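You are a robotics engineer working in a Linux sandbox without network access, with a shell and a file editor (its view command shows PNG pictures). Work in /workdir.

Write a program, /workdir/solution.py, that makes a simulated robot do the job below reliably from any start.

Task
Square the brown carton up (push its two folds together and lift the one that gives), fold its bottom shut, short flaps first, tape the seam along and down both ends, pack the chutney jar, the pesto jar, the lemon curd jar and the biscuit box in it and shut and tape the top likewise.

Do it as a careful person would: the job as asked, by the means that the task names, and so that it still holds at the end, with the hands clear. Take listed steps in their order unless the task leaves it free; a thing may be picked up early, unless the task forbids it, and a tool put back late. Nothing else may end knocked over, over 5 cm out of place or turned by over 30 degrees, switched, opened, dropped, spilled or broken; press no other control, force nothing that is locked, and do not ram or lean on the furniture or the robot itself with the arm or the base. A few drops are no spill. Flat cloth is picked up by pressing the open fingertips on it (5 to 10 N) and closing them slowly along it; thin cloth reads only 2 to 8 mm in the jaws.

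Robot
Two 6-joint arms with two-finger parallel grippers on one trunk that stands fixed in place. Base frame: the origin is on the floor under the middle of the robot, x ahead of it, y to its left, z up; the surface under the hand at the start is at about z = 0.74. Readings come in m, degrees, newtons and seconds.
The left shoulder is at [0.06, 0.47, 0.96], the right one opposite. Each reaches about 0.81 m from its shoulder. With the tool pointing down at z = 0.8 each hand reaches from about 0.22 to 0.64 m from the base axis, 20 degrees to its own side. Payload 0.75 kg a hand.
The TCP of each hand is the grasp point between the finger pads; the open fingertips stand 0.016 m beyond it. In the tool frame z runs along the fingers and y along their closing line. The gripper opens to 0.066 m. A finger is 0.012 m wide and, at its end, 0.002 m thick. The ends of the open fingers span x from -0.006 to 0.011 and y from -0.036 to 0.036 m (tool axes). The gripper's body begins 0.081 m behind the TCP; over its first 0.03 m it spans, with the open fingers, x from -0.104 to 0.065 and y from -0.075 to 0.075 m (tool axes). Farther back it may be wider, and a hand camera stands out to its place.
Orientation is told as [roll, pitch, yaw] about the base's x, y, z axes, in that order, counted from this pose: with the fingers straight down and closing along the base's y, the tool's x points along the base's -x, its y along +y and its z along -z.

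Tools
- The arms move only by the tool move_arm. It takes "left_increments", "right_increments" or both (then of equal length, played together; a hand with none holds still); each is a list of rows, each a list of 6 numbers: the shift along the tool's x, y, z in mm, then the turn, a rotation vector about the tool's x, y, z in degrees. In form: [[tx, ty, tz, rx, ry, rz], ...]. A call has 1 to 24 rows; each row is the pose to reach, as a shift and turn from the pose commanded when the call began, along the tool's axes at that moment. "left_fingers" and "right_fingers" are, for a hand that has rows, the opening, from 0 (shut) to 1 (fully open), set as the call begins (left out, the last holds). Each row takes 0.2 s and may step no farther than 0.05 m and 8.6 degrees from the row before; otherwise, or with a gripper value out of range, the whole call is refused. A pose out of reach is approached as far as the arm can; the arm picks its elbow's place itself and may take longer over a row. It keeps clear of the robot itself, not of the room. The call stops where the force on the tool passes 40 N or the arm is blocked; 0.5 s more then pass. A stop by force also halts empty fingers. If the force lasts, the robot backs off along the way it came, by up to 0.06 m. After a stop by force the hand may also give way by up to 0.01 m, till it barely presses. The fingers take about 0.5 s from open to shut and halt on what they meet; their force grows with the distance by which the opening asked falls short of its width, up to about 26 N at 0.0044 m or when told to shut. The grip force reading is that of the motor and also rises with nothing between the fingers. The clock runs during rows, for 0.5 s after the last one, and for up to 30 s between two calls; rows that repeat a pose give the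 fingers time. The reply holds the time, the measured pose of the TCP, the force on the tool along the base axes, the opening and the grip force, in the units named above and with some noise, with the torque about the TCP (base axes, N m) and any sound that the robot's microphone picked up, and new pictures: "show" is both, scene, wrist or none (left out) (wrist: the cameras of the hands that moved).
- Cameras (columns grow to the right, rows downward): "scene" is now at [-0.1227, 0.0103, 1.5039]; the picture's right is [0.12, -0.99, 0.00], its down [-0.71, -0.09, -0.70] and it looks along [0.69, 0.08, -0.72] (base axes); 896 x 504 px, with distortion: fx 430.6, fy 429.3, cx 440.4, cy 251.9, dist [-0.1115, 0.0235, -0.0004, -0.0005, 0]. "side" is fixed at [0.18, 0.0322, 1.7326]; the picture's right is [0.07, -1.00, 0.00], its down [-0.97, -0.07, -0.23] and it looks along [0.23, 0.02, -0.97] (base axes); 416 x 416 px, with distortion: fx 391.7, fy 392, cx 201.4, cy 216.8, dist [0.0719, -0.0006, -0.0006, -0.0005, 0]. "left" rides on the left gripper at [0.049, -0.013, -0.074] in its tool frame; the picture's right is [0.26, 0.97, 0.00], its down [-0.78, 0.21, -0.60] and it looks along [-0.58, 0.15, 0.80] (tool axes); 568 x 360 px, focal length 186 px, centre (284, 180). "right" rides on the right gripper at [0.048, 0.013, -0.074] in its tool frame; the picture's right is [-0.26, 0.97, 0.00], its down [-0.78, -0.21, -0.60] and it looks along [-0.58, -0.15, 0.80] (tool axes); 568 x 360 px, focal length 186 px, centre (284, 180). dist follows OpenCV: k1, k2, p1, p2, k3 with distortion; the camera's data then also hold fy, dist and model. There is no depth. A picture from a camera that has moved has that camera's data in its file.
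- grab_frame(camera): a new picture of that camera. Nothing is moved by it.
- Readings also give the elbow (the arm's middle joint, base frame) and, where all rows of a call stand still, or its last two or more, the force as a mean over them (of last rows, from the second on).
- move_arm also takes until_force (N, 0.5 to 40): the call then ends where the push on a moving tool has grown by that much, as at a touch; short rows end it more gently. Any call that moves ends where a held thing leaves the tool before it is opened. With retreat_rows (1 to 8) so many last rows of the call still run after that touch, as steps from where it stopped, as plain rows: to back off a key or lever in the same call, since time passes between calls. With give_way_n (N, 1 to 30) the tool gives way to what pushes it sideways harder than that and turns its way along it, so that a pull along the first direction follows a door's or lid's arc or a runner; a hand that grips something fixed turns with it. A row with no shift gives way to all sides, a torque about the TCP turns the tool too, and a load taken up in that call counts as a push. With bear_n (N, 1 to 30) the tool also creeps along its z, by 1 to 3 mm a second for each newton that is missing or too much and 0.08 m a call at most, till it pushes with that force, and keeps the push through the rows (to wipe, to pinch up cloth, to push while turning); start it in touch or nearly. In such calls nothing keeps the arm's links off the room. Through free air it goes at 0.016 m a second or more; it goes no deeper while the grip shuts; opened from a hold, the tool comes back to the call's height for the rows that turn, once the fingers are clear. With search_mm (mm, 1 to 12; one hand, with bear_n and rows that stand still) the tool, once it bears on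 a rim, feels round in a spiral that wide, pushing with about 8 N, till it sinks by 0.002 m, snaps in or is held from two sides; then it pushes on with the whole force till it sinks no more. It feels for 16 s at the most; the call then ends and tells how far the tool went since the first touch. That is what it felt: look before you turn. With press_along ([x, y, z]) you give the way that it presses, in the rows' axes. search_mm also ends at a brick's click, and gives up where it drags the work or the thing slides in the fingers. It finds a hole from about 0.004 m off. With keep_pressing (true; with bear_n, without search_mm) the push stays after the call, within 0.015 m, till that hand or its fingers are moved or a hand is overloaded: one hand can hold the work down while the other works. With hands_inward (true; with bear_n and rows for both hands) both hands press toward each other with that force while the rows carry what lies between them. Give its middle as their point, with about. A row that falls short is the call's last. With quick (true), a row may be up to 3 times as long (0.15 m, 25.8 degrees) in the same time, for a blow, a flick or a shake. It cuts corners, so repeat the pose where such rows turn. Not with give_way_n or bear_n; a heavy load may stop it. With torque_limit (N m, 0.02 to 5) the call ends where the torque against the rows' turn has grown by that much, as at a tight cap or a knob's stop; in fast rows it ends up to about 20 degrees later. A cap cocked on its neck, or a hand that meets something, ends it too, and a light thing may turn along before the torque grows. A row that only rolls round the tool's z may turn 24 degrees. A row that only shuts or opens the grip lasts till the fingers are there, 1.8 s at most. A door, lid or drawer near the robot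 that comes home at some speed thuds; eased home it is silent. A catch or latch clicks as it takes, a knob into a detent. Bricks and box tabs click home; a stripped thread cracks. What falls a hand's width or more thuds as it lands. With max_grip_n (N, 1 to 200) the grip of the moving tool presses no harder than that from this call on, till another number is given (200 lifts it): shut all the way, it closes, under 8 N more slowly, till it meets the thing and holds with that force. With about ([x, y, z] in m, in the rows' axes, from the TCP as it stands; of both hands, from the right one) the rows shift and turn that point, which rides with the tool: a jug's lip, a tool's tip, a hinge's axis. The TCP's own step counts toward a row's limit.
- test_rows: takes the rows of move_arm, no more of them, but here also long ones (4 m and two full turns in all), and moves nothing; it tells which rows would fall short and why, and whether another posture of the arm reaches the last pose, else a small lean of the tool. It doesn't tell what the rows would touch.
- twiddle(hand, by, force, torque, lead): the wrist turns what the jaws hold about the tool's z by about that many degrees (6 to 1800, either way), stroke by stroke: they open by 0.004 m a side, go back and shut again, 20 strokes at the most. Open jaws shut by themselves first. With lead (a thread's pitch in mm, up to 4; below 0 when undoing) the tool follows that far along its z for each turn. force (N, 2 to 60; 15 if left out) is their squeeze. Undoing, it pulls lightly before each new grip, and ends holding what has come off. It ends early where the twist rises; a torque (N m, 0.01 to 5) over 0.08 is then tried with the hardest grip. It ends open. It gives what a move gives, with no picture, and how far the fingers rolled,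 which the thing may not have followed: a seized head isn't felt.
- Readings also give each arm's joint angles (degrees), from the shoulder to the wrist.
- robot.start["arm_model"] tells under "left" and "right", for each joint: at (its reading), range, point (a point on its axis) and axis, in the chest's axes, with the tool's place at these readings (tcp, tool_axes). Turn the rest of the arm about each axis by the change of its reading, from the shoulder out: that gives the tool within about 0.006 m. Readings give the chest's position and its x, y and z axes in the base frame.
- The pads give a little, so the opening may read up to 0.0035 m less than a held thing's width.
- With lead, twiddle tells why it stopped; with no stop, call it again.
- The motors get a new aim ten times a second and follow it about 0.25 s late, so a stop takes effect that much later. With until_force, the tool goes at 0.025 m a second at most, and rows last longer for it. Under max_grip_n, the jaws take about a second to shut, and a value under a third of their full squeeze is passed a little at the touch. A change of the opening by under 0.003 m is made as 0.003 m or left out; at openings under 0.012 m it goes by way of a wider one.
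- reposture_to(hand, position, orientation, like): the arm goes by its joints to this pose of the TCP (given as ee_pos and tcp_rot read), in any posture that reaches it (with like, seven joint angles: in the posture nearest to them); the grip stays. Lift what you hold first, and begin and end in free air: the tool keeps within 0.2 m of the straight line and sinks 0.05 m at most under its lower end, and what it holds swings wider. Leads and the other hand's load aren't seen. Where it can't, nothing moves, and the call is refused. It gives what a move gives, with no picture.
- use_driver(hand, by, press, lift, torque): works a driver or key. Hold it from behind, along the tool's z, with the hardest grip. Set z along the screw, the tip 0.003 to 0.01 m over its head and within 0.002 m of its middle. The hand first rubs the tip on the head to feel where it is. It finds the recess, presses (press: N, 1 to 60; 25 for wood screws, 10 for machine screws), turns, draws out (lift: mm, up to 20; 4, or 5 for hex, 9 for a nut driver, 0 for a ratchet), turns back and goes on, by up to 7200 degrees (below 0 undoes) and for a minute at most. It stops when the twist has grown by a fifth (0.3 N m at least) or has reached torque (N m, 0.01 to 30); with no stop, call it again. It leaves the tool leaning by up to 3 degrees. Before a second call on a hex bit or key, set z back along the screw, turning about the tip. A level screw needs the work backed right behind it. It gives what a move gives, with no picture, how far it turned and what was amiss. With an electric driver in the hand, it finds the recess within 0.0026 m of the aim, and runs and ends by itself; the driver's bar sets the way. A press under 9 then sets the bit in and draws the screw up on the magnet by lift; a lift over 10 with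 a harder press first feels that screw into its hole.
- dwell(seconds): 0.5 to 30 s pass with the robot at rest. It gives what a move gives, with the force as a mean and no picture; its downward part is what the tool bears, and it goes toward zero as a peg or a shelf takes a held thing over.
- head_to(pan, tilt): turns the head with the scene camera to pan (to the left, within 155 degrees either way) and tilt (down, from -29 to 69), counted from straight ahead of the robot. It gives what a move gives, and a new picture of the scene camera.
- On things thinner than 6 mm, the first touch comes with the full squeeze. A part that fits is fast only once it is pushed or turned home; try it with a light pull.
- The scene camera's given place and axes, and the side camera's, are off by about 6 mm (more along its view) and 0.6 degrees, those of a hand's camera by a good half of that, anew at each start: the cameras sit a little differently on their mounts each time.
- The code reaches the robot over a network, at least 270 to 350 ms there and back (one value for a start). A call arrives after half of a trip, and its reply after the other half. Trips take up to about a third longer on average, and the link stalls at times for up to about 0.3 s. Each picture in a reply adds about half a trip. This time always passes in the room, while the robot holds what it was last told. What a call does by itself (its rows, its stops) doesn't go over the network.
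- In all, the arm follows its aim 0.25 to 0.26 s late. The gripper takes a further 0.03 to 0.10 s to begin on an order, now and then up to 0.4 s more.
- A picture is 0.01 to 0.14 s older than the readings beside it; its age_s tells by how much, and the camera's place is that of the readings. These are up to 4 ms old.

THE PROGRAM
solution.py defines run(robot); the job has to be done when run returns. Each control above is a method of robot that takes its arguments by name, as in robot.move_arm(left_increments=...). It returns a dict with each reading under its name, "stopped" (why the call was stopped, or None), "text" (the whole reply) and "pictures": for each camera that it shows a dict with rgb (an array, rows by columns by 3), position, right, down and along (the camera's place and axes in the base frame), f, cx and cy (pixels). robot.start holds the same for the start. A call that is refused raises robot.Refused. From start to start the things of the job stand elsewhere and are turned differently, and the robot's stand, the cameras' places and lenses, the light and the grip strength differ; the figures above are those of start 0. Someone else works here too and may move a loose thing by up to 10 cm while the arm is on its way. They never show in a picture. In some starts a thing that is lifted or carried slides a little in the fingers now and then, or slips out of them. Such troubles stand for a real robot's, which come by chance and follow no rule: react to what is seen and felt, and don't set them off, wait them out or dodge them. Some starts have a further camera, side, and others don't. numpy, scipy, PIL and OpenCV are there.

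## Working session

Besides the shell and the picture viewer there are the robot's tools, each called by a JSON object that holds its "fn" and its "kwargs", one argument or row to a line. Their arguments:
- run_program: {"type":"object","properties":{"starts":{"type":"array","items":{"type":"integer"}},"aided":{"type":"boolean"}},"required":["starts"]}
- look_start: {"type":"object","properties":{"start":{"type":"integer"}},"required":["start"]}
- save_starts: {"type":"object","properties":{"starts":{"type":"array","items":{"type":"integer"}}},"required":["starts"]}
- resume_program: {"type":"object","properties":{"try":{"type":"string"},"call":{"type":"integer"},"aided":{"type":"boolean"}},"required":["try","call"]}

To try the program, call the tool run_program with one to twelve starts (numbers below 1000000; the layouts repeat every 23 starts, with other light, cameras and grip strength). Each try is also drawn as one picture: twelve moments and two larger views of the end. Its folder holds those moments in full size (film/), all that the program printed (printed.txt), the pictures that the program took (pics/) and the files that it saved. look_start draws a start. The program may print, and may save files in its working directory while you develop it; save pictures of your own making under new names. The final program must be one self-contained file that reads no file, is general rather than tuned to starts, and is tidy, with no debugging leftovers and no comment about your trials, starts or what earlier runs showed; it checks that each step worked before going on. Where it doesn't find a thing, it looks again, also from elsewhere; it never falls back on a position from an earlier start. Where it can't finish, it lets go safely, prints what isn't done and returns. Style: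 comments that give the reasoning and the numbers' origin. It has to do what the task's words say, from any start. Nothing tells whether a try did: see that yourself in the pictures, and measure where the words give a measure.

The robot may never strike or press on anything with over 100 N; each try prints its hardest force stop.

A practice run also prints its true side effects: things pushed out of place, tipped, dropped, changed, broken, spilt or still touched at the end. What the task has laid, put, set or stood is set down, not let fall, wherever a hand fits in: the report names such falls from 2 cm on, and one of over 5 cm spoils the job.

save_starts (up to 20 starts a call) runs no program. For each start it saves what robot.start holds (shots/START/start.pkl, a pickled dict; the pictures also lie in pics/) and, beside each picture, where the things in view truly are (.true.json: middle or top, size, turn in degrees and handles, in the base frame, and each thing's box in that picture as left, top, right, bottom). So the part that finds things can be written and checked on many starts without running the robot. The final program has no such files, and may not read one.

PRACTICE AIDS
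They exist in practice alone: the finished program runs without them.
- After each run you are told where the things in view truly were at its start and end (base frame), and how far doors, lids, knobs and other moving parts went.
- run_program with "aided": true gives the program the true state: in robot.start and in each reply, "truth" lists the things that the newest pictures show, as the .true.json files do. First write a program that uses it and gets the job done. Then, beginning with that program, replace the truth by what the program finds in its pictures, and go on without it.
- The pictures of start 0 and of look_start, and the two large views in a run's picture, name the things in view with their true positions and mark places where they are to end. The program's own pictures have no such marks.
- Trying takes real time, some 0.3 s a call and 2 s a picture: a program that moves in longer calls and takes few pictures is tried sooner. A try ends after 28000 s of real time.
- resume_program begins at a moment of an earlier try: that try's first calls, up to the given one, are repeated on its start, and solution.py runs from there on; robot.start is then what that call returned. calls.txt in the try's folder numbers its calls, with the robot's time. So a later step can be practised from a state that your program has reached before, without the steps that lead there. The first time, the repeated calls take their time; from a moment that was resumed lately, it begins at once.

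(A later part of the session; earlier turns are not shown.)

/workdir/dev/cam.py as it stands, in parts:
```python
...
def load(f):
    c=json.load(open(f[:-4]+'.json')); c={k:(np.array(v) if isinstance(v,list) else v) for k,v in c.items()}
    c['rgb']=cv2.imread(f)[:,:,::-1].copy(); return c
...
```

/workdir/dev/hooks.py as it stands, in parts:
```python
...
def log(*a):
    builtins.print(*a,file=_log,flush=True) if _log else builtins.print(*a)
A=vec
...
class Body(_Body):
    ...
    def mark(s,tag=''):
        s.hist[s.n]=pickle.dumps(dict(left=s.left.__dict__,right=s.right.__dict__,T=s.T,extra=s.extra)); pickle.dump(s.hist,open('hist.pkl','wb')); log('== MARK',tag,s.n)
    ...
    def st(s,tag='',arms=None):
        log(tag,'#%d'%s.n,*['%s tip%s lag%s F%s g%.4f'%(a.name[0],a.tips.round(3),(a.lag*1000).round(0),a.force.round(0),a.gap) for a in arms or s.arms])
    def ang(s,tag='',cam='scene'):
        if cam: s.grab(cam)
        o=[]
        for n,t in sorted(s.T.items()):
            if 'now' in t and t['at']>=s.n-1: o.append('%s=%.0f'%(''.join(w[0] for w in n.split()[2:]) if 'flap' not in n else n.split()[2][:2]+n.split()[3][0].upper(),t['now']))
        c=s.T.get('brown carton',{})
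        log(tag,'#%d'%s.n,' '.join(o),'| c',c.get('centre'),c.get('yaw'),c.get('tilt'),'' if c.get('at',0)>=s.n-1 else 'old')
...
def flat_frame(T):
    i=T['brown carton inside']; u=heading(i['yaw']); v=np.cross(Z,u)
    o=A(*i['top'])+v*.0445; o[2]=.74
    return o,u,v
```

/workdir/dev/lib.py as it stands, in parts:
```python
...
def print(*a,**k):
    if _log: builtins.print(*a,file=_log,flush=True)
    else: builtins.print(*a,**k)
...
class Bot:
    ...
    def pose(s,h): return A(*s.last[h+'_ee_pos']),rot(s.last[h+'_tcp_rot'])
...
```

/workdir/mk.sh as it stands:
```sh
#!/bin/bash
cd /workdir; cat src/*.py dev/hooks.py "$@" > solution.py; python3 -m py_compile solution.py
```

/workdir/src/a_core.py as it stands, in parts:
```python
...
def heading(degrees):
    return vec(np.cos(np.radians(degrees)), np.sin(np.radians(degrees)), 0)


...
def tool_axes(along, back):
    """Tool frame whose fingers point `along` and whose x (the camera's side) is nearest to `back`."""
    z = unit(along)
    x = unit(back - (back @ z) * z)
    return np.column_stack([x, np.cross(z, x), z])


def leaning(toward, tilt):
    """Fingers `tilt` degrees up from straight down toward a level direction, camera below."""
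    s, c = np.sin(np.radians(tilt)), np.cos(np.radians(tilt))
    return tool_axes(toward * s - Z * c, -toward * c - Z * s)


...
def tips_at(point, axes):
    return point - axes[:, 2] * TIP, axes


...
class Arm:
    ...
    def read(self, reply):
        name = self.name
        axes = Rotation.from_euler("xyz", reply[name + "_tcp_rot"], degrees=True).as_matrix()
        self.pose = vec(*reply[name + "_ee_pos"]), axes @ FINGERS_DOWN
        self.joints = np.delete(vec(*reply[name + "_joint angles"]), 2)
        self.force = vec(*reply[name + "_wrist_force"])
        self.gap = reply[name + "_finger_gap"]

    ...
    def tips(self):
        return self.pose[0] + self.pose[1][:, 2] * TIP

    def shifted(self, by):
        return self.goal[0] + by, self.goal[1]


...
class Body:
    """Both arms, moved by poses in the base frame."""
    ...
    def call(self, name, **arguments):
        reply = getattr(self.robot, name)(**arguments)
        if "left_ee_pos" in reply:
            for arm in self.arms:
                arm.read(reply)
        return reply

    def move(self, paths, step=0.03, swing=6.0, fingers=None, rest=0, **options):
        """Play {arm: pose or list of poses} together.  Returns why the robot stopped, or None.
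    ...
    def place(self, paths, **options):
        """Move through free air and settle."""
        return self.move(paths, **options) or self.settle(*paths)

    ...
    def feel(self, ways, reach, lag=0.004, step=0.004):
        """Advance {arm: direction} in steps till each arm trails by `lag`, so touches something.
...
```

```bash
cd /workdir; W=260 ./L; python3 dev/mont.py last scene 1.3 3 250,100,650,420 -6:
```

```text
/workdir/runs/016_start0/ 00:30
tilt #19 l tip[0.341 0.097 0.745] lag[-9. -9.  2.] F[-1.  7.  9.] g0.0000 r tip[ 0.446 -0.241  0.751] lag[-15.  22.   1.] F[ 7. -9. -2.] g0.0000
60 #20 l tip[0.341 0.097 0.745] lag[ -9. -10.   2.] F[-0.  6.  7.] g0.0000 r tip[ 0.428 -0.164  0.881] lag[-19.  16.  -8.] F[ 2. -6.  6.] g0.0000
 #21 baB=0 baT=0 bw=115 frB=0 frT=0 leB=0 leT=0 lw=65 riB=-0 | c [0.356, -0.005, 0.745] -74.0 2 
== MARK  21
75 #22 l tip[0.341 0.097 0.745] lag[ -9. -10.   2.] F[0. 6. 8.] g0.0000 r tip[ 0.409 -0.118  0.897] lag[-12.   5. -12.] F[-1. -4.  5.] g0.0000
 #23 baB=0 baT=0 bw=95 frB=0 frT=0 leB=0 leT=0 lw=85 riB=-0 riT=-0 | c [0.354, -0.006, 0.745] -75.0 2 
== MARK  23
90 #24 l tip[0.341 0.097 0.745] lag[ -9. -10.   2.] F[-1.  7.  4.] g0.0000 r tip[ 0.405 -0.089  0.898] lag[-19.  13. -11.] F[ -4. -13.  13.] g0.0000
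 #25 baB=0 baT=0 bw=83 frB=0 frT=1 leB=0 leT=0 lw=97 riB=-0 riT=-0 | c [0.353, -0.007, 0.746] -74.0 2 
== MARK  25
100 #26 l tip[0.342 0.098 0.745] lag[ -9. -10.   2.] F[-3. 12.  4.] g0.0000 r tip[ 0.42  -0.083  0.899] lag[-42.  32. -16.] F[ -3. -21.  17.] g0.0000
 #27 baB=0 baT=0 bw=83 frB=0 frT=5 leB=0 leT=0 lw=97 riB=-0 riT=-1 rw=97 | c [0.353, -0.011, 0.749] -70.0 6 
== MARK  27
released #29 baB=0 baT=0 bw=135 frB=0 frT=1 leB=0 leT=0 lw=45 riB=-0 riT=-1 rw=45 | c [0.348, -0.013, 0.742] -74.0 0 
== MARK  29
later #31 baB=0 baT=0 bw=135 frB=0 frT=1 leB=0 leT=0 lw=45 riB=-0 | c [0.348, -0.013, 0.742] -74.0 0 
/workdir/runs/016_start0 6 (1560, 832)
```

View /workdir/v/m.png

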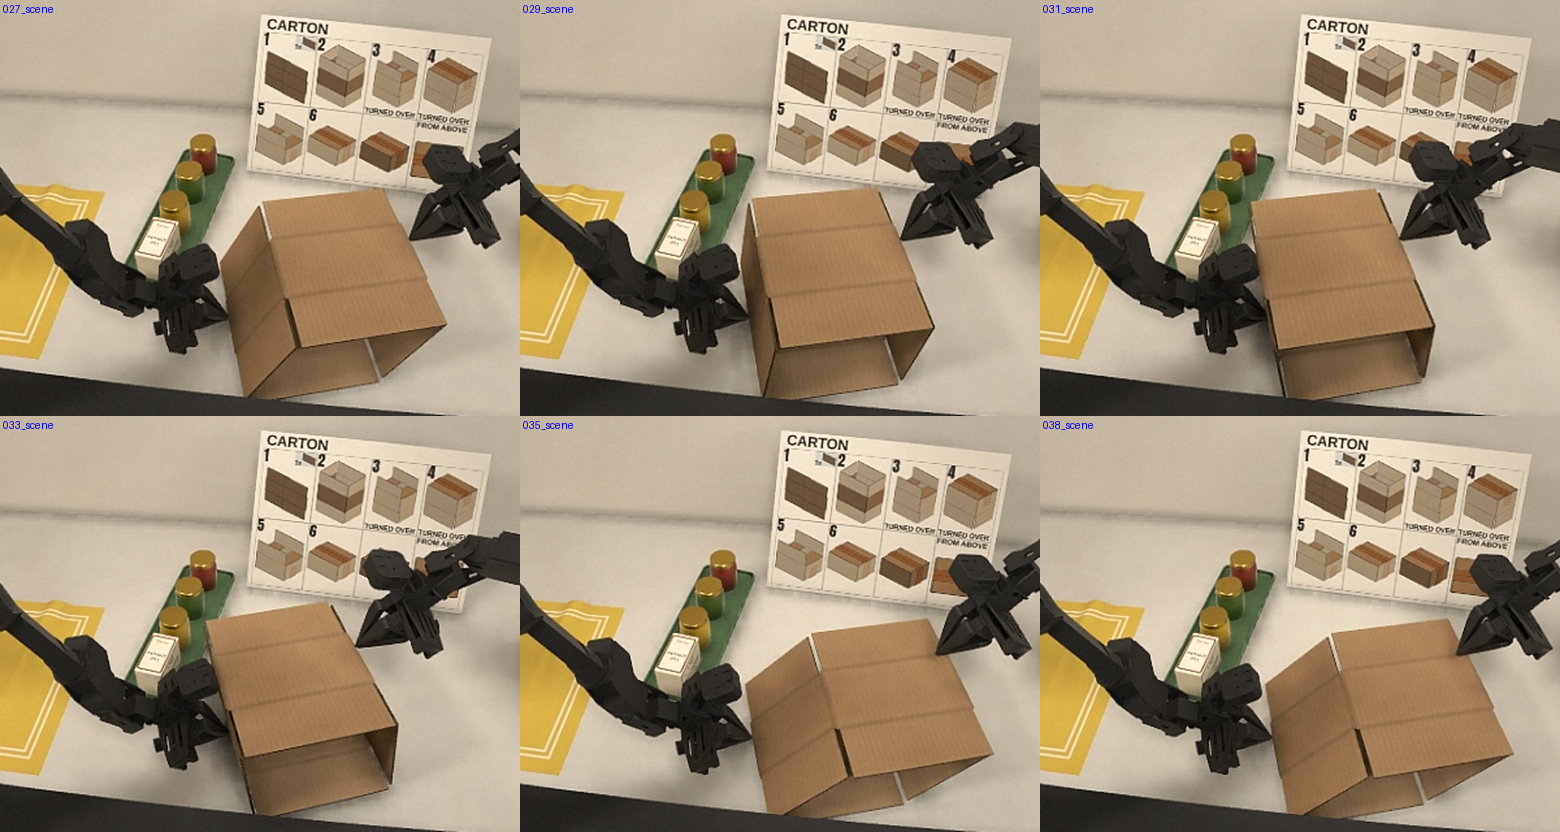

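```bash
cd /workdir; cat > dev/e5.py <<'E'
def run(robot):
    b=Body(robot,resume=('016',23)); o,u,v=A(.354,-.006,.74),heading(-75),heading(15); L,R=b.arms
    RR=R.goal[1]; B=o+u*.1
    d=R.tips-B; log('tip rel B',d@u,d@v,d[2]); 
    def at(a,r):
        t=np.radians(a); return tips_at(B+r*(np.cos(t)*u+Z*np.sin(t))+v*(d@v),RR)
    b.move({R:at(84,.14)},step=.005); b.st('down'); b.ang()
    b.move({L:L.shifted(-u*.05+Z*.1)}); b.move({L:L.shifted(Z*.1)}); b.st('Laway'); b.ang()
    for a,r in ((95,.135),(110,.13),(125,.125),(140,.12),(148,.12)):
        b.move({R:at(a,r)},step=.01); b.st(a,[R]); b.ang(); b.mark()
    b.move({R:[at(120,.13),at(90,.14),at(60,.16)]},step=.015); b.ang('released'); b.mark()
    b.call('dwell',seconds=20); b.ang('later')
E
./mk.sh dev/e5.py
```

```text
(no output)
```

{"fn": "resume_program", "kwargs": {
  "try": "016_start0",
  "call": 23,
  "aided": true
}}

```text
start 0: the program ran to its end; ended at 74 s after 19 calls; force stops 0; side effects: none; picture: runs/017_start0/film.png
truly, at the start (base frame, m): brown carton middle [0.358, 0.006, 0.742], turned -72.0 degrees; chutney jar middle [0.684, 0.192, 0.778], turned 73.0 degrees; brown carton inside top [0.316, -0.008, 0.818], turned -72.0 degrees; pesto jar middle [0.605, 0.204, 0.778], turned 82.0 degrees; lemon curd jar middle [0.526, 0.217, 0.778], turned 91.0 degrees; biscuit box middle [0.447, 0.229, 0.774], turned 81.0 degrees; brown carton back bottom flap middle [0.319, -0.164, 0.751], turned to 0.0 degrees (shut 90.0, open 0.0); brown carton back wall middle [0.404, -0.137, 0.751], turned to 178.0 degrees (shut 90.0, open 0.0); brown carton front bottom flap middle [0.274, -0.021, 0.742], turned to 0.0 degrees (shut 90.0, open 0.0); brown carton left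 bottom flap middle [0.27, 0.004, 0.748], turned to 0.0 degrees (shut 90.0, open 0.0); brown carton left wall middle [0.351, 0.03, 0.748], turned to 2.0 degrees (shut 90.0, open 0.0); brown carton back top flap middle [0.488, -0.11, 0.751], turned to 0.0 degrees (shut 90.0, open 0.0); brown carton front top flap middle [0.443, 0.033, 0.742], turned to 0.0 degrees (shut 90.0, open 0.0); brown carton left top flap middle [0.432, 0.055, 0.748], turned to 0.0 degrees (shut 90.0, open 0.0); pantry tray middle [0.558, 0.212, 0.746], turned 81.0 degrees
truly, at the end (base frame, m): brown carton middle [0.307, 0.095, 0.742], turned -82.0 degrees; chutney jar middle [0.685, 0.197, 0.778], turned 67.0 degrees; brown carton inside top [0.263, 0.089, 0.818], turned -82.0 degrees; pesto jar middle [0.608, 0.217, 0.778], turned 77.0 degrees; lemon curd jar middle [0.53, 0.237, 0.778], turned 86.0 degrees; biscuit box middle [0.453, 0.257, 0.774], turned 76.0 degrees; brown carton right top flap middle [0.413, -0.047, 0.794], turned to 0.9 degrees (shut 90.0, open 0.0); brown carton left wall middle [0.301, 0.142, 0.797], turned to 43.6 degrees (shut 90.0, open 0.0); brown carton right wall middle [0.329, -0.059, 0.794], turned to 43.6 degrees (shut 90.0, open 0.0); brown carton left top flap middle [0.385, 0.153, 0.796], turned to 1.6 degrees (shut 90.0, open 0.0); brown carton back top flap middle [0.41, 0.0, 0.849], turned to 0.0 degrees (shut 90.0, open 0.0); brown carton back wall middle [0.322, -0.012, 0.849], turned to 136.4 degrees (shut 90.0, open 0.0); brown carton left bottom flap middle [0.217, 0.13, 0.796], turned to 1.5 degrees (shut 90.0, open 0.0); brown carton back bottom flap middle [0.234, -0.024, 0.849], turned to 0.0 degrees (shut 90.0, open 0.0); brown carton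 right bottom flap middle [0.245, -0.07, 0.794], turned to -0.0 degrees (shut 90.0, open 0.0); brown carton front top flap middle [0.396, 0.107, 0.742], turned to 0.2 degrees (shut 90.0, open 0.0)
truly, parts that move: brown carton back bottom flap turns from 90 (shut) to 0 (open) degrees: 0 at the start, 0 to 0 on the way, 0 at the end; brown carton back wall turns from 90 (shut) to 0 (open) degrees: 178 at the start, 80.5 to 178 on the way, 136.4 at the end; brown carton front bottom flap turns from 90 (shut) to 0 (open) degrees: 0 at the start, 0 to 0.1 on the way, 0.1 at the end; brown carton left bottom flap turns from 90 (shut) to 0 (open) degrees: 0 at the start, 0 to 1.6 on the way, 1.5 at the end; brown carton left wall turns from 90 (shut) to 0 (open) degrees: 2 at the start, 2 to 99.5 on the way, 43.6 at the end; brown carton back top flap turns from 90 (shut) to 0 (open) degrees: 0 at the start, 0 to 0 on the way, 0 at the end; brown carton front top flap turns from 90 (shut) to 0 (open) degrees: 0 at the start, 0 to 2.6 on the way, 0.2 at the end; brown carton left top flap turns from 90 (shut) to 0 (open) degrees: 0 at the start, 0 to 3.3 on the way, 1.6 at the end
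```

```bash
cd /workdir; W=260 ./L; python3 dev/mont.py last scene 1 4 250,100,650,420 -8:
```

```text
/workdir/runs/017_start0/ 00:33
tip rel B 0.021854762361729972 0.02425507160787102 0.1569702785614936
down #24 l tip[0.341 0.097 0.744] lag[ -9. -10.   2.] F[0. 4. 5.] g0.0000 r tip[ 0.414 -0.107  0.899] lag[ -6.  -3. -20.] F[-7. -6. 18.] g0.0000
 #25 baT=0 bw=91 frB=0 frT=3 leB=0 leT=0 lw=89 riB=-0 riT=-0 rw=89 | c [0.354, -0.006, 0.747] -75.0 3 
Laway #27 l tip[0.32  0.135 0.949] lag[-1.  1. -2.] F[ 0. -2. -5.] g0.0000 r tip[ 0.414 -0.107  0.898] lag[ -7.  -3. -19.] F[-5. -5. 16.] g0.0000
 #28 baB=0 baT=0 bw=94 frT=1 leB=0 leT=0 lw=86 riB=-0 riT=-0 rw=86 | c [0.355, -0.004, 0.742] -73.0 1 
95 #29 r tip[ 0.402 -0.074  0.896] lag[ -2. -10. -21.] F[-4. -3. 17.] g0.0000
 #30 baB=0 baT=0 bw=80 frT=1 leB=0 leT=0 lw=100 riB=-0 riT=-0 rw=100 | c [0.355, -0.003, 0.742] -73.0 0 
== MARK  30
110 #31 r tip[ 0.394 -0.054  0.864] lag[-2.  1. -2.] F[-5. -5.  1.] g0.0000
 #32 baB=0 baT=0 bw=109 frT=1 leB=0 leT=2 lw=71 riB=-0 riT=-0 rw=71 | c [0.312, 0.059, 0.755] -80.0 8 
== MARK  32
125 #33 r tip[ 0.388 -0.03   0.843] lag[-3.  3. -1.] F[-6. -5.  1.] g0.0000
 #34 baB=0 baT=0 bw=120 frT=1 leB=0 leT=2 lw=60 riB=-0 riT=-0 rw=60 | c [0.31, 0.065, 0.777] -80.0 21 
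== MARK  34
140 #35 r tip[ 0.382 -0.01   0.818] lag[-3.  2. -1.] F[-5. -8.  2.] g0.0000
 #36 baB=0 baT=0 bw=123 frT=0 leB=1 leT=3 lw=57 riB=-0 riT=0 rw=57 | c [0.309, 0.087, 0.773] -81.0 18 
== MARK  36
148 #37 r tip[ 0.383 -0.002  0.805] lag[-6.  4. -1.] F[-6. -8.  3.] g0.0000
 #38 baB=0 baT=0 bw=119 frT=0 leB=2 leT=3 lw=61 riB=-0 riT=1 rw=61 | c [0.309, 0.097, 0.766] -81.0 14 
== MARK  38
released #40 baB=0 baT=0 bw=136 frT=0 leB=2 leT=2 lw=44 riB=-0 riT=1 rw=44 | c [0.307, 0.095, 0.742] -82.0 0 
== MARK  40
later #42 baB=0 baT=0 bw=136 frT=0 leB=2 leT=2 lw=44 riB=-0 riT=1 rw=44 | c [0.307, 0.095, 0.742] -82.0 0 
/workdir/runs/017_start0 8 (1600, 640)
```

View /workdir/v/m.png

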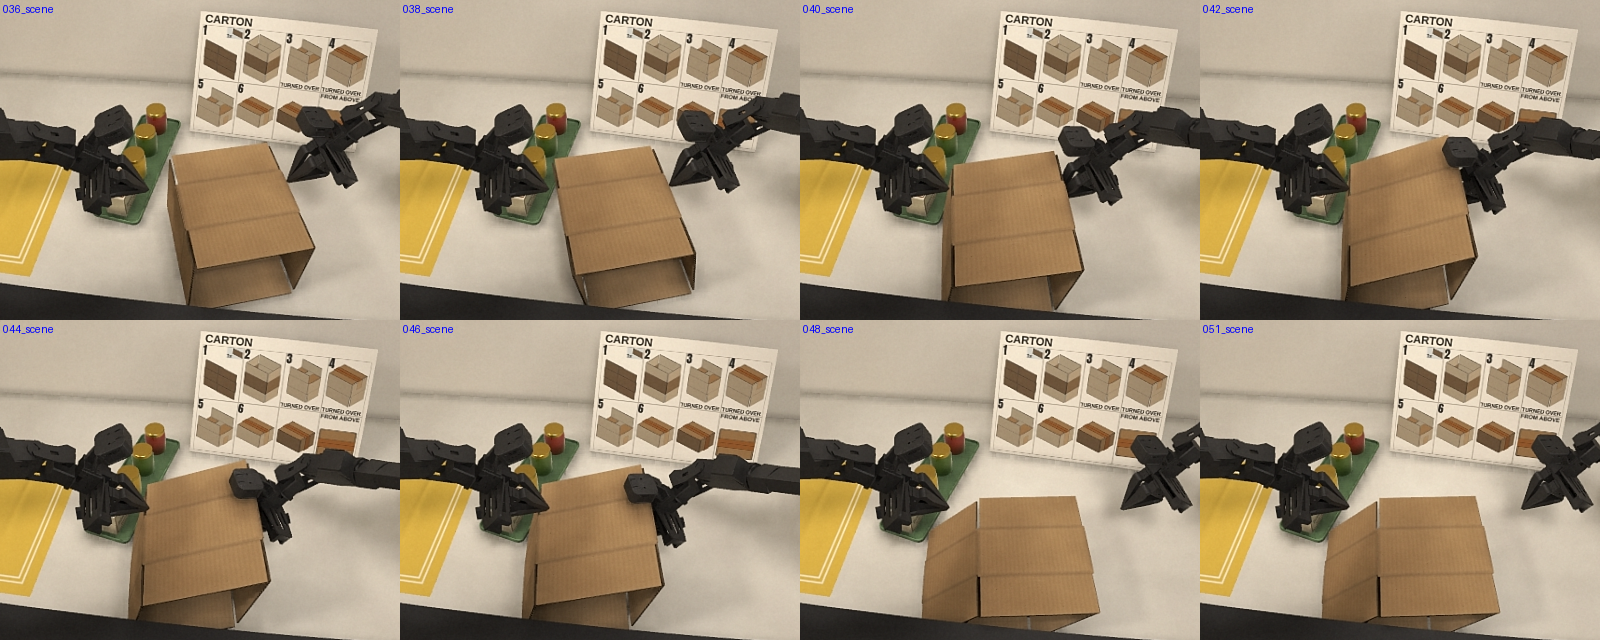

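```bash
cd /workdir
cat > dev/lay.py <<'E'
import json,glob,numpy as np,cv2
def truth(s):
    T={}
    for f in sorted(glob.glob(f'/workdir/shots/{s}/pics/*.true.json')):
        d=json.load(open(f))
        for t in (d if isinstance(d,list) else d.get('things',d)): T[t['name']]=t
    return T
if __name__=='__main__':
  S=330; W=np.full((4*S*3//4+20,6*S*4//5*1+100,3),255,np.uint8)
  tiles=[]
  for s in range(23):
    T=truth(s); im=np.full((200,330,3),255,np.uint8)
    px=lambda p:(int(165-p[1]*280),int(230-p[0]*280))
    for x in np.arange(.2,.81,.1): cv2.line(im,px((x,-.6)),px((x,.6)),(230,230,230))
    for y in np.arange(-.5,.51,.1): cv2.line(im,px((.1,y)),px((.8,y)),(230,230,230) if abs(y)>.01 else (150,150,150))
    def rect(c,a,b,yaw,col):
        u=np.array([np.cos(np.radians(yaw)),np.sin(np.radians(yaw))]); v=np.array([-u[1],u[0]])
        cv2.polylines(im,[np.array([px(np.array(c[:2])+u*i*a/2+v*j*b/2) for i,j in((1,1),(1,-1),(-1,-1),(-1,1))])],1,col)
    c=T['brown carton']; yaw=T['brown carton inside']['yaw']; u=np.array([np.cos(np.radians(yaw)),np.sin(np.radians(yaw))])
    rect(np.array(c['centre'][:2])+u*.075,.35,.249,yaw,(30,90,160))
    for n,t in T.items():
        if 'carton' in n or 'size' not in t: continue
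        rect(t['centre'],*t['size'][:2],t['yaw'],(0,0,255) if 'gun' in n else (0,140,0))
    cv2.putText(im,str(s),(3,15),0,.5,(0,0,0)); tiles.append(im)
    t=T['pantry tray']; g=T.get('red tape gun',{})
    print(s,c['centre'][:2],yaw,'tray',t['centre'][:2],t['yaw'],'gun',g.get('centre'),g.get('yaw'),[n for n in T if not any(k in n for k in('carton','jar','biscuit','tray','gun'))])
  tiles.append(tiles[0]*0+255)
  cv2.imwrite('/workdir/v/a.png',np.vstack([np.hstack(tiles[i*5:i*5+5]+[tiles[-1]]*(5-len(tiles[i*5:i*5+5]))) for i in range(5)]))
E
python3 dev/lay.py
```

```text
0 [0.358, 0.006] -72.0 tray [0.558, 0.212] 81.0 gun None None []
1 [0.42, -0.156] -81.0 tray [0.599, 0.192] -69.0 gun None None ['yellow napkin']
2 [0.429, -0.182] -73.0 tray [0.514, 0.193] -73.0 gun None None []
3 [0.434, -0.184] -57.0 tray [0.426, 0.099] 63.0 gun None None []Traceback (most recent call last):
  File "/workdir/dev/lay.py", line 19, in <module>
    c=T['brown carton']; yaw=T['brown carton inside']['yaw']; u=np.array([np.cos(np.radians(yaw)),np.sin(np.radians(yaw))])
      ~^^^^^^^^^^^^^^^^
KeyError: 'brown carton'
```

View /workdir/v/a.png

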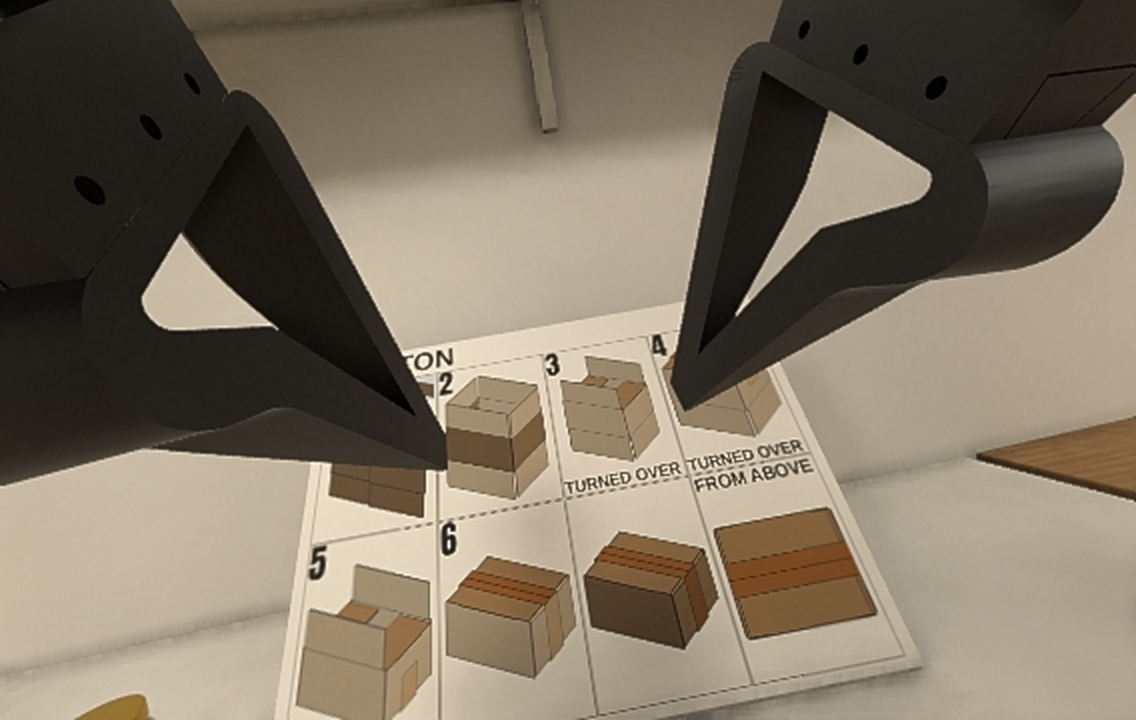

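```bash
cd /workdir; python3 - <<'E'
import sys; sys.path.insert(0,'dev')
from lay import truth
for s in range(23):
    T=truth(s); print(s,[n for n in T if 'flap' not in n and 'wall' not in n and 'jar' not in n and 'biscuit' not in n])
print(truth(4))
E
```

```text
0 ['brown carton', 'brown carton inside', 'pantry tray']
1 ['brown carton', 'brown carton inside', 'pantry tray', 'yellow napkin']
2 ['brown carton', 'brown carton inside', 'pantry tray']
3 ['brown carton', 'brown carton inside', 'pantry tray']
4 ['brown carton inside', 'pantry tray']
5 ['brown carton', 'brown carton inside', 'pantry tray']
6 ['brown carton', 'brown carton inside', 'pantry tray', 'yellow napkin']
7 ['brown carton inside', 'yellow napkin']
8 ['brown carton', 'brown carton inside', 'yellow napkin']
9 ['brown carton inside', 'yellow napkin', 'pantry tray']
10 ['brown carton', 'brown carton inside', 'yellow napkin', 'pantry tray']
11 ['brown carton', 'brown carton inside', 'pantry tray', 'leaflet']
12 ['brown carton inside', 'pantry tray']
13 ['brown carton inside', 'pantry tray']
14 ['brown carton', 'brown carton inside', 'pantry tray']
15 ['brown carton', 'brown carton inside', 'pantry tray', 'yellow napkin']
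16 ['brown carton inside', 'pantry tray', 'red tape gun']
17 ['brown carton', 'brown carton inside', 'pantry tray', 'yellow napkin']
18 ['brown carton inside', 'yellow napkin']
19 ['brown carton', 'brown carton inside', 'yellow napkin', 'red tape gun']
20 ['brown carton', 'brown carton inside', 'pantry tray']
21 ['brown carton', 'brown carton inside', 'pantry tray']
22 ['brown carton inside', 'pantry tray']
{'chutney jar': {'name': 'chutney jar', 'centre': [0.547, 0.175, 0.778], 'size': [0.052, 0.052, 0.069], 'yaw': 80.0, 'tilt': 0, 'foot_top_z': [0.744, 0.813], 'box': [183, 134, 201, 159]}, 'brown carton inside': {'name': 'brown carton inside', 'top': [0.461, -0.113, 0.818], 'size': [0.188, 0.138], 'yaw': -112.0}, 'pesto jar': {'name': 'pesto jar', 'centre': [0.467, 0.177, 0.778], 'size': [0.052, 0.052, 0.069], 'yaw': 89.0, 'tilt': 0, 'foot_top_z': [0.744, 0.813], 'box': [160, 145, 178, 171]}, 'lemon curd jar': {'name': 'lemon curd jar', 'centre': [0.387, 0.18, 0.778], 'size': [0.052, 0.052, 0.069], 'yaw': 98.0, 'tilt': 0, 'foot_top_z': [0.744, 0.813], 'box': [135, 157, 156, 182]}, 'biscuit box': {'name': 'biscuit box', 'centre': [0.307, 0.183, 0.774], 'size': [0.045, 0.085, 0.06], 'yaw': 88.0, 'tilt': 0, 'foot_top_z': [0.744, 0.804], 'box': [103, 166, 139, 199]}, 'brown carton back bottom flap': {'name': 'brown carton back bottom flap', 'centre': [0.363, -0.235, 0.751], 'handles': [[0.324, -0.254, 0.751]], 'moves': 'turns', 'axis': [-0.38, -0.93, 0.0], 'pivot': [0.399, -0.249, 0.751], 'now': 0.0, 'shut_open': [90.0, 0.0], 'box': [194, 259, 232, 335]}, 'brown carton front bottom flap': {'name': 'brown carton front bottom flap', 'centre': [0.42, -0.096, 0.742], 'handles': [[0.404, -0.055, 0.742]], 'moves': 'turns', 'axis': [0.38, 0.93, 0.0], 'pivot': [0.455, -0.111, 0.742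], 'now': 0.0, 'shut_open': [90.0, 0.0], 'box': [191, 254, 219, 277]}, 'brown carton left bottom flap': {'name': 'brown carton left bottom flap', 'centre': [0.433, -0.074, 0.748], 'handles': [[0.396, -0.085, 0.749]], 'moves': 'turns', 'axis': [-0.38, -0.93, 0.03], 'pivot': [0.468, -0.089, 0.748], 'now': 0.0, 'shut_open': [90.0, 0.0], 'box': [186, 213, 219, 259]}, 'brown carton right bottom flap': {'name': 'brown carton right bottom flap', 'centre': [0.358, -0.26, 0.744], 'handles': [[0.339, -0.226, 0.744]], 'moves': 'turns', 'axis': [0.38, 0.93, -0.03], 'pivot': [0.393, -0.274, 0.744], 'now': -0.0, 'shut_open': [90.0, 0.0]}, 'brown carton back wall': {'name': 'brown carton back wall', 'centre': [0.446, -0.268, 0.751], 'moves': 'turns', 'axis': [-0.93, 0.38, 0.0], 'pivot': [0.408, -0.361, 0.749], 'now': 178.0, 'shut_open': [90.0, 0.0], 'box': [219, 251, 271, 332]}, 'brown carton left wall': {'name': 'brown carton left wall', 'centre': [0.512, -0.106, 0.748], 'moves': 'turns', 'axis': [-0.93, 0.38, 0.0], 'pivot': [0.483, -0.176, 0.749], 'now': 2.0, 'shut_open': [90.0, 0.0], 'box': [214, 205, 253, 257]}, 'pantry tray': {'name': 'pantry tray', 'centre': [0.419, 0.179, 0.746], 'size': [0.11, 0.34, 0.012], 'yaw': 88.0, 'tilt': 0, 'foot_top_z': [0.74, 0.752], 'box': [99, 138, 210, 209]}, 'brown carton back top flap': {'name': 'brown carton back top flap', 'centre': [0.528, -0.302, 0.751], 'handles': [[0.556, -0.313, 0.751]], 'moves': 'turns', 'axis': [0.38, 0.93, 0.0], 'pivot': [0.493, -0.288, 0.751], 'now': 0.0, 'shut_open': [90.0, 0.0], 'box': [254, 249, 298, 324]}, 'brown carton left top flap': {'name': 'brown carton left top flap', 'centre': [0.59, -0.138, 0.748], 'handles': [[0.618, -0.149, 0.748]], 'moves': 'turns', 'axis': [0.38, 0.93, -0.03], 'pivot': [0.555, -0.124, 0.748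], 'now': 0.0, 'shut_open': [90.0, 0.0], 'box': [242, 201, 279, 251]}, 'brown carton front top flap': {'name': 'brown carton front top flap', 'centre': [0.584, -0.163, 0.742], 'handles': [[0.612, -0.174, 0.742]], 'moves': 'turns', 'axis': [-0.38, -0.93, 0.0], 'pivot': [0.549, -0.149, 0.742], 'now': 0.0, 'shut_open': [90.0, 0.0], 'box': [254, 202, 279, 253]}}
```

```bash
cd /workdir; python3 - <<'E'
import re
s=open('dev/lay.py').read()
s=s.replace("""c=T['brown carton']; yaw=T['brown carton inside']['yaw']; u=np.array([np.cos(np.radians(yaw)),np.sin(np.radians(yaw))])""","""i=T['brown carton inside']; yaw=i['yaw']; u=np.array([np.cos(np.radians(yaw)),np.sin(np.radians(yaw))]); c={'centre':list((np.array(i['top'][:2])+.0445*np.array([-u[1],u[0]])).round(3))}""")
s=s.replace("""t=T['pantry tray']; g=T.get('red tape gun',{})
    print(s,c['centre'][:2],yaw,'tray',t['centre'][:2],t['yaw'],'gun',g.get('centre'),g.get('yaw'),[n for n in T if not any(k in n for k in('carton','jar','biscuit','tray','gun'))])""","pass")
open('dev/lay.py','w').write(s)
E
python3 dev/lay.py
```

```text
(no output)
```

View /workdir/v/a.png

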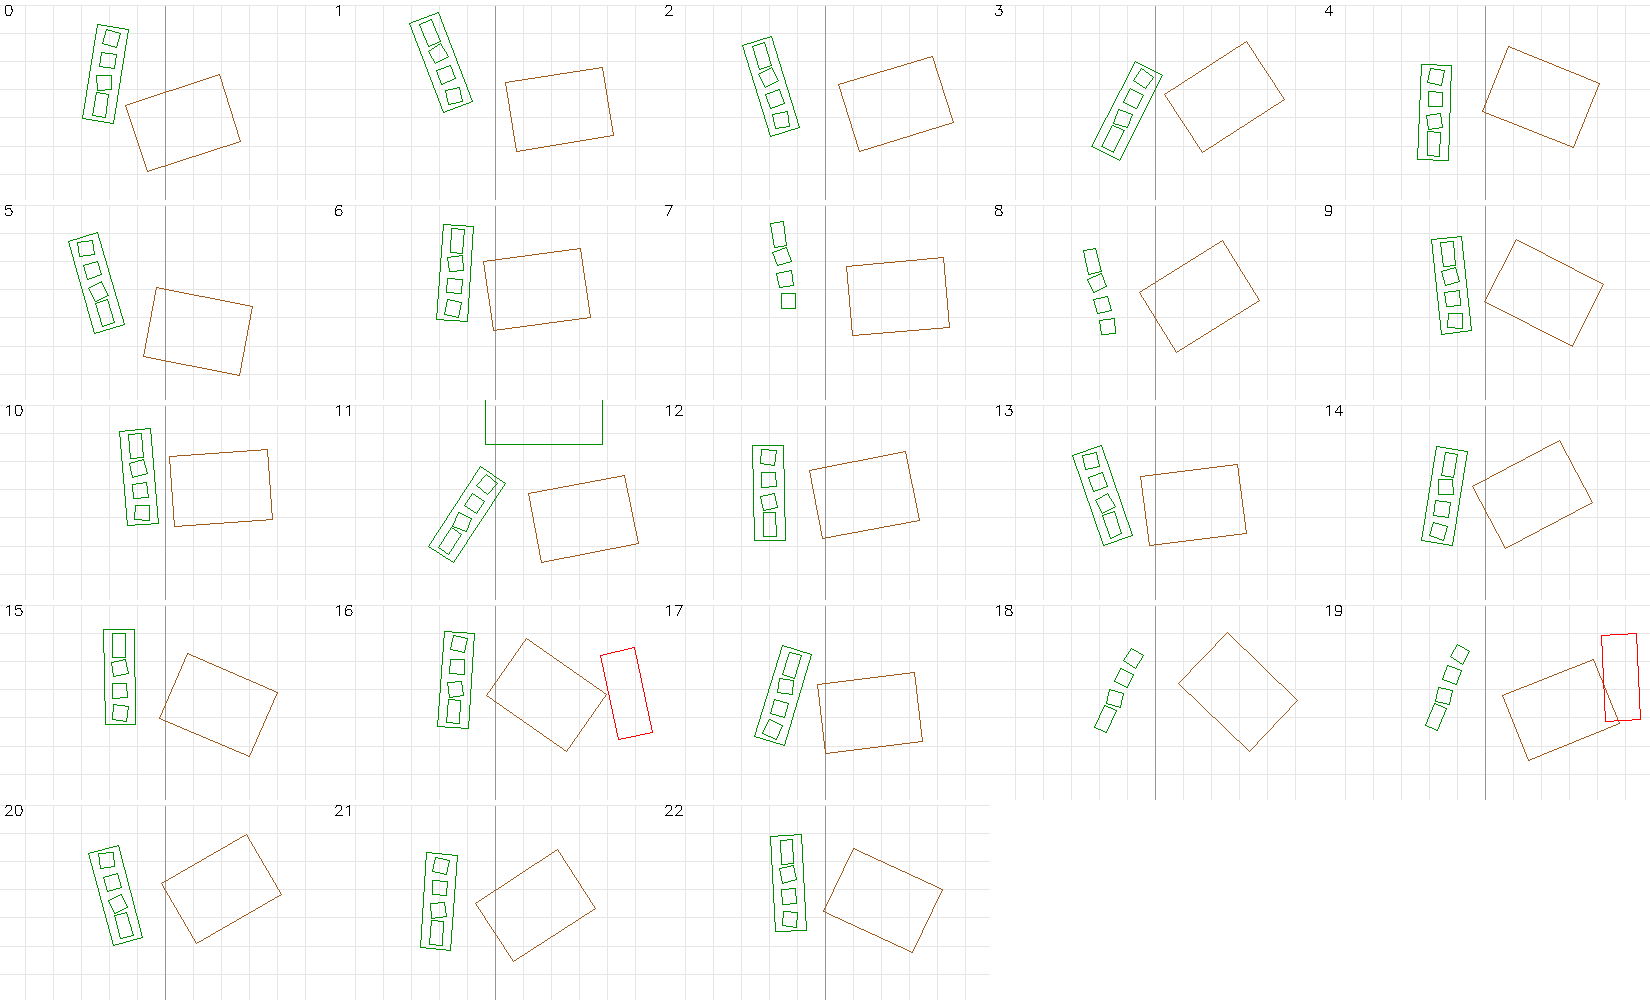

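```bash
cd /workdir; cat > dev/e6.py <<'E'
def cframe(b):
    c=b.T['brown carton']; u=heading(c['yaw']); return A(*c['centre'][:2],.74),u,np.cross(Z,u)
def run(robot):
    b=Body(robot); o,u,v=flat_frame(b.T); L,R=b.arms
    RD=leaning(-u,15); P=o+u*.09+Z*.0125
    b.place({R:tips_at(P+Z*.02,RD)}); b.st('above')
    b.move({R:R.shifted(-Z*.026)},step=.008); b.st('press',[R])
    b.move({R:R.shifted(A(.03,-.11,0))},step=.015); b.st('dragged',[R]); b.ang()
    b.move({R:R.shifted(Z*.06)}); b.ang(); b.mark()
    o,u,v=cframe(b); Apt=o-u*.1; B=o+u*.1; C=o+u*.25
    RL=leaning(u,40)
    def hook(tip,tilt):
        s,c=np.sin(np.radians(tilt)),np.cos(np.radians(tilt)); ax=tool_axes(-u*s-Z*c,-v); up=-u*c+Z*s
        return tips_at(tip+up*.034,ax)
    b.move({L:tips_at(Apt-u*.025+Z*.12,RL),R:hook(C+u*.025+Z*.1,40)},fingers={L:0,R:1})
    b.place({L:tips_at(Apt-u*.02+Z*.02,RL),R:hook(C+u*.02+Z*.02,40)}); b.st('above'); log(R.joints)
    b.feel({L:-Z,R:-Z},.03); b.st('down')
    b.move({a:(a.goal[0]+Z*(a.pose[0][2]-a.goal[0][2]+.0015),a.goal[1]) for a in b.arms}); b.st('up')
    b.move({L:L.shifted(u*.03),R:R.shifted(-u*.04)},step=.005); b.st('in'); b.ang(); b.mark()
    def at(a,r,tilt,dz=0):
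        t=np.radians(a); return hook(B+r*(np.cos(t)*u+Z*np.sin(t))+Z*(.006+dz),tilt)
    for a,r,t in((10,.128,40),(20,.128,40),(35,.13,40),(50,.133,40),(65,.133,25),(80,.128,8)):
        b.move({R:at(a,r,t)},step=.012); b.st(a,[R]); b.ang()
    b.mark()
    b.move({L:L.shifted(-u*.03+Z*.03)}); b.move({L:L.shifted(-u*.08+Z*.15)}); b.ang('L away')
    for a in (100,120,135,148):
        b.move({R:at(a,.15,4,-.018)},step=.012); b.st(a,[R]); b.ang(); b.mark()
    b.move({R:[at(120,.15,4,-.01),at(90,.15,4,.01),at(90,.15,4,.04)]},step=.015); b.ang('released'); b.mark()
    b.call('dwell',seconds=20); b.ang('later')
E
./mk.sh dev/e6.py
```

```text
(no output)
```

{"fn": "run_program", "kwargs": {
  "starts": [0],
  "aided": true
}}

```text
start 0: the program ran to its end; ended at 78 s after 45 calls; force stops 0; side effects: none; picture: runs/018_start0/film.png
truly, at the start (base frame, m): brown carton middle [0.358, 0.006, 0.742], turned -72.0 degrees; chutney jar middle [0.684, 0.192, 0.778], turned 73.0 degrees; brown carton inside top [0.316, -0.008, 0.818], turned -72.0 degrees; pesto jar middle [0.605, 0.204, 0.778], turned 82.0 degrees; lemon curd jar middle [0.526, 0.217, 0.778], turned 91.0 degrees; biscuit box middle [0.447, 0.229, 0.774], turned 81.0 degrees; brown carton back bottom flap middle [0.319, -0.164, 0.751], turned to 0.0 degrees (shut 90.0, open 0.0); brown carton back wall middle [0.404, -0.137, 0.751], turned to 178.0 degrees (shut 90.0, open 0.0); brown carton front bottom flap middle [0.274, -0.021, 0.742], turned to 0.0 degrees (shut 90.0, open 0.0); brown carton left bottom flap middle [0.27, 0.004, 0.748], turned to 0.0 degrees (shut 90.0, open 0.0); brown carton left wall middle [0.351, 0.03, 0.748], turned to 2.0 degrees (shut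 90.0, open 0.0); brown carton back top flap middle [0.488, -0.11, 0.751], turned to 0.0 degrees (shut 90.0, open 0.0); brown carton front top flap middle [0.443, 0.033, 0.742], turned to 0.0 degrees (shut 90.0, open 0.0); brown carton left top flap middle [0.432, 0.055, 0.748], turned to 0.0 degrees (shut 90.0, open 0.0); pantry tray middle [0.558, 0.212, 0.746], turned 81.0 degrees
truly, at the end (base frame, m): brown carton middle [0.305, -0.043, 0.742], turned -50.0 degrees; chutney jar middle [0.684, 0.192, 0.778], turned 73.0 degrees; brown carton inside top [0.271, -0.072, 0.818], turned -50.0 degrees; pesto jar middle [0.605, 0.204, 0.778], turned 82.0 degrees; lemon curd jar middle [0.526, 0.217, 0.778], turned 91.0 degrees; biscuit box middle [0.447, 0.229, 0.774], turned 81.0 degrees; brown carton back wall middle [0.402, -0.157, 0.751], turned to 178.0 degrees (shut 90.0, open 0.0); brown carton back top flap middle [0.47, -0.1, 0.751], turned to 0.4 degrees (shut 90.0, open 0.0); brown carton back bottom flap middle [0.334, -0.215, 0.751], turned to 0.4 degrees (shut 90.0, open 0.0); brown carton left wall middle [0.289, -0.024, 0.748], turned to 2.0 degrees (shut 90.0, open 0.0); brown carton left top flap middle [0.354, 0.031, 0.748], turned to 0.2 degrees (shut 90.0, open 0.0); brown carton front top flap middle [0.373, 0.015, 0.742], turned to 0.2 degrees (shut 90.0, open 0.0); brown carton left bottom flap middle [0.224, -0.079, 0.748], turned to 0.2 degrees (shut 90.0, open 0.0); brown carton front bottom flap middle [0.237, -0.1, 0.742], turned to 0.2 degrees (shut 90.0, open 0.0); leaflet middle [0.766, -0.109, 0.873], turned -94.0 degrees; red tape gun middle [0.528, -0.489, 0.769], turned -14.0 degrees
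truly, parts that move: brown carton back bottom flap turns from 90 (shut) to 0 (open) degrees: 0 at the start, 0 to 0.4 on the way, 0.4 at the end; brown carton back wall turns from 90 (shut) to 0 (open) degrees: 178 at the start, 178 to 178 on the way, 178 at the end; brown carton front bottom flap turns from 90 (shut) to 0 (open) degrees: 0 at the start, 0 to 0.2 on the way, 0.2 at the end; brown carton left bottom flap turns from 90 (shut) to 0 (open) degrees: 0 at the start, 0 to 0.2 on the way, 0.2 at the end; brown carton left wall turns from 90 (shut) to 0 (open) degrees: 2 at the start, 2 to 2 on the way, 2 at the end; brown carton back top flap turns from 90 (shut) to 0 (open) degrees: 0 at the start, 0 to 0.4 on the way, 0.4 at the end; brown carton front top flap turns from 90 (shut) to 0 (open) degrees: 0 at the start, 0 to 0.2 on the way, 0.2 at the end; brown carton left top flap turns from 90 (shut) to 0 (open) degrees: 0 at the start, 0 to 0.2 on the way, 0.2 at the end
```

```bash
cd /workdir; W=260 ./L; python3 dev/mont.py last scene .9 4 300,100,720,420 -13:-1
```

```text
/workdir/runs/018_start0/ 00:38
above #2 l tip[0.336 0.248 1.071] lag[ 0. -0. -0.] F[-2.  1. -2.] g0.0659 r tip[ 0.386 -0.079  0.774] lag[ 0. -0. -1.] F[-1. -0.  2.] g0.0659
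press #3 r tip[ 0.385 -0.081  0.757] lag[  1.   1. -10.] F[-5. -8. 17.] g0.0659
dragged #4 r tip[ 0.417 -0.178  0.758] lag[ -1. -11. -12.] F[6. 6. 4.] g0.0657
 #5 baB=0 baT=0 bw=178 frB=0 frT=0 leB=0 leT=0 lw=2 | c [0.352, -0.096, 0.742] -50.0 0 
 #7 baB=0 baT=0 bw=178 frB=0 frT=0 leB=0 leT=0 lw=2 | c [0.351, -0.098, 0.742] -50.0 0 
== MARK  7
  [10] left hand out of reach, approached as far as the arm can: row 1 (row 1: the arm would meet the robot's body; short by 0.018 m and 2.0 degrees)
above #10 l tip[ 0.277 -0.011  0.772] lag[ -3.   5. -12.] F[-1.  4.  4.] g0.0000 r tip[ 0.507 -0.284  0.781] lag[ 1. -1.  1.] F[-9. -2.  2.] g0.0659
[  8.4  54.2  63.9  33.5  86.7 -41.4]
down #15 l tip[ 0.278 -0.012  0.771] lag[ -4.   6. -15.] F[-1.  4.  3.] g0.0000 r tip[ 0.512 -0.284  0.767] lag[-4. -1. -5.] F[-13.  -2.   7.] g0.0651
up #16 l tip[ 0.278 -0.011  0.784] lag[ -4.   5. -11.] F[ 2. -2. -5.] g0.0000 r tip[ 0.51  -0.284  0.768] lag[-3. -0.  1.] F[10.  1. -4.] g0.0659
in #17 l tip[ 0.299 -0.04   0.795] lag[ -5.  11. -22.] F[-3.  6.  4.] g0.0000 r tip[ 0.483 -0.255  0.768] lag[-1.  0.  1.] F[12.  1. -4.] g0.0659
 #18 baB=0 baT=0 bw=178 frB=0 frT=0 leB=0 leT=0 lw=2 | c [0.338, -0.082, 0.742] -50.0 0 
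== MARK  18
10 #19 r tip[ 0.481 -0.25   0.789] lag[-1. -1.  1.] F[10.  1. -6.] g0.0659
 #20 baB=0 baT=0 bw=178 frB=0 frT=0 leB=0 leT=0 lw=2 | c [0.336, -0.079, 0.748] -50.0 3 
20 #21 r tip[ 0.477 -0.246  0.812] lag[-1. -1.  0.] F[11.  1. -5.] g0.0659
 #22 baB=0 baT=0 bw=178 frB=0 frT=0 leB=0 leT=0 lw=2 | c [0.334, -0.077, 0.754] -50.0 7 
35 #23 r tip[ 0.469 -0.235  0.842] lag[-2. -1.  1.] F[10.  3. -4.] g0.0659
 #24 baB=0 baT=0 bw=178 frB=0 frT=0 leB=0 leT=0 lw=2 | c [0.327, -0.069, 0.763] -50.0 12 
50 #25 r tip[ 0.453 -0.219  0.871] lag[ 0. -1. -1.] F[10.  3. -4.] g0.0659
 #26 baB=0 baT=0 bw=178 frB=0 frT=0 leB=0 leT=0 lw=2 | c [0.316, -0.056, 0.771] -50.0 17 
65 #27 r tip[ 0.433 -0.192  0.884] lag[-1. -2. -3.] F[ 9.  5. -1.] g0.0659
 #28 baB=0 baT=0 bw=178 frB=0 frT=0 leB=0 leT=0 lw=2 | c [0.305, -0.043, 0.742] -50.0 0 
80 #29 r tip[ 0.409 -0.163  0.88 ] lag[-1. -3. -3.] F[ 7.  6. -1.] g0.0659
 #30 baB=0 baT=0 bw=178 frB=0 frT=0 leB=0 leT=0 lw=2 | c [0.305, -0.043, 0.742] -50.0 0 
== MARK  30
L away #33 baB=0 baT=0 bw=178 frB=0 frT=0 leB=0 leT=0 lw=2 | c [0.305, -0.043, 0.742] -50.0 0 
100 #34 r tip[ 0.379 -0.127  0.883] lag[-2. -2. -5.] F[-2. -2. -2.] g0.0659
 #35 baB=0 baT=0 bw=178 frB=0 frT=0 leB=0 leT=0 lw=2 | c [0.305, -0.043, 0.742] -50.0 0 
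== MARK  35
120 #36 r tip[ 0.346 -0.088  0.869] lag[-1. -2. -9.] F[-5. -7.  2.] g0.0659
 #37 baB=0 baT=0 bw=178 frB=0 frT=0 leB=0 leT=0 lw=2 | c [0.305, -0.043, 0.742] -50.0 0 
== MARK  37
135 #38 r tip[ 0.328 -0.064  0.847] lag[ -2.  -4. -10.] F[-4. -6.  1.] g0.0659
 #39 baB=0 baT=0 bw=178 frB=0 frT=0 leB=0 leT=0 lw=2 | c [0.305, -0.043, 0.742] -50.0 0 
== MARK  39
148 #40 r tip[ 0.315 -0.047  0.82 ] lag[ -3.  -3. -10.] F[-4. -6.  1.] g0.0659
 #41 baB=0 baT=0 bw=178 frB=0 frT=0 leB=0 leT=0 lw=2 | c [0.305, -0.043, 0.742] -50.0 0 
== MARK  41
released #43 baB=0 baT=0 bw=178 frB=0 frT=0 leB=0 leT=0 lw=2 | c [0.305, -0.043, 0.742] -50.0 0 
== MARK  43
later #45 baB=0 baT=0 bw=178 frB=0 frT=0 leB=0 leT=0 lw=2 | c [0.305, -0.043, 0.742] -50.0 0 
/workdir/runs/018_start0 12 (1512, 864)
```

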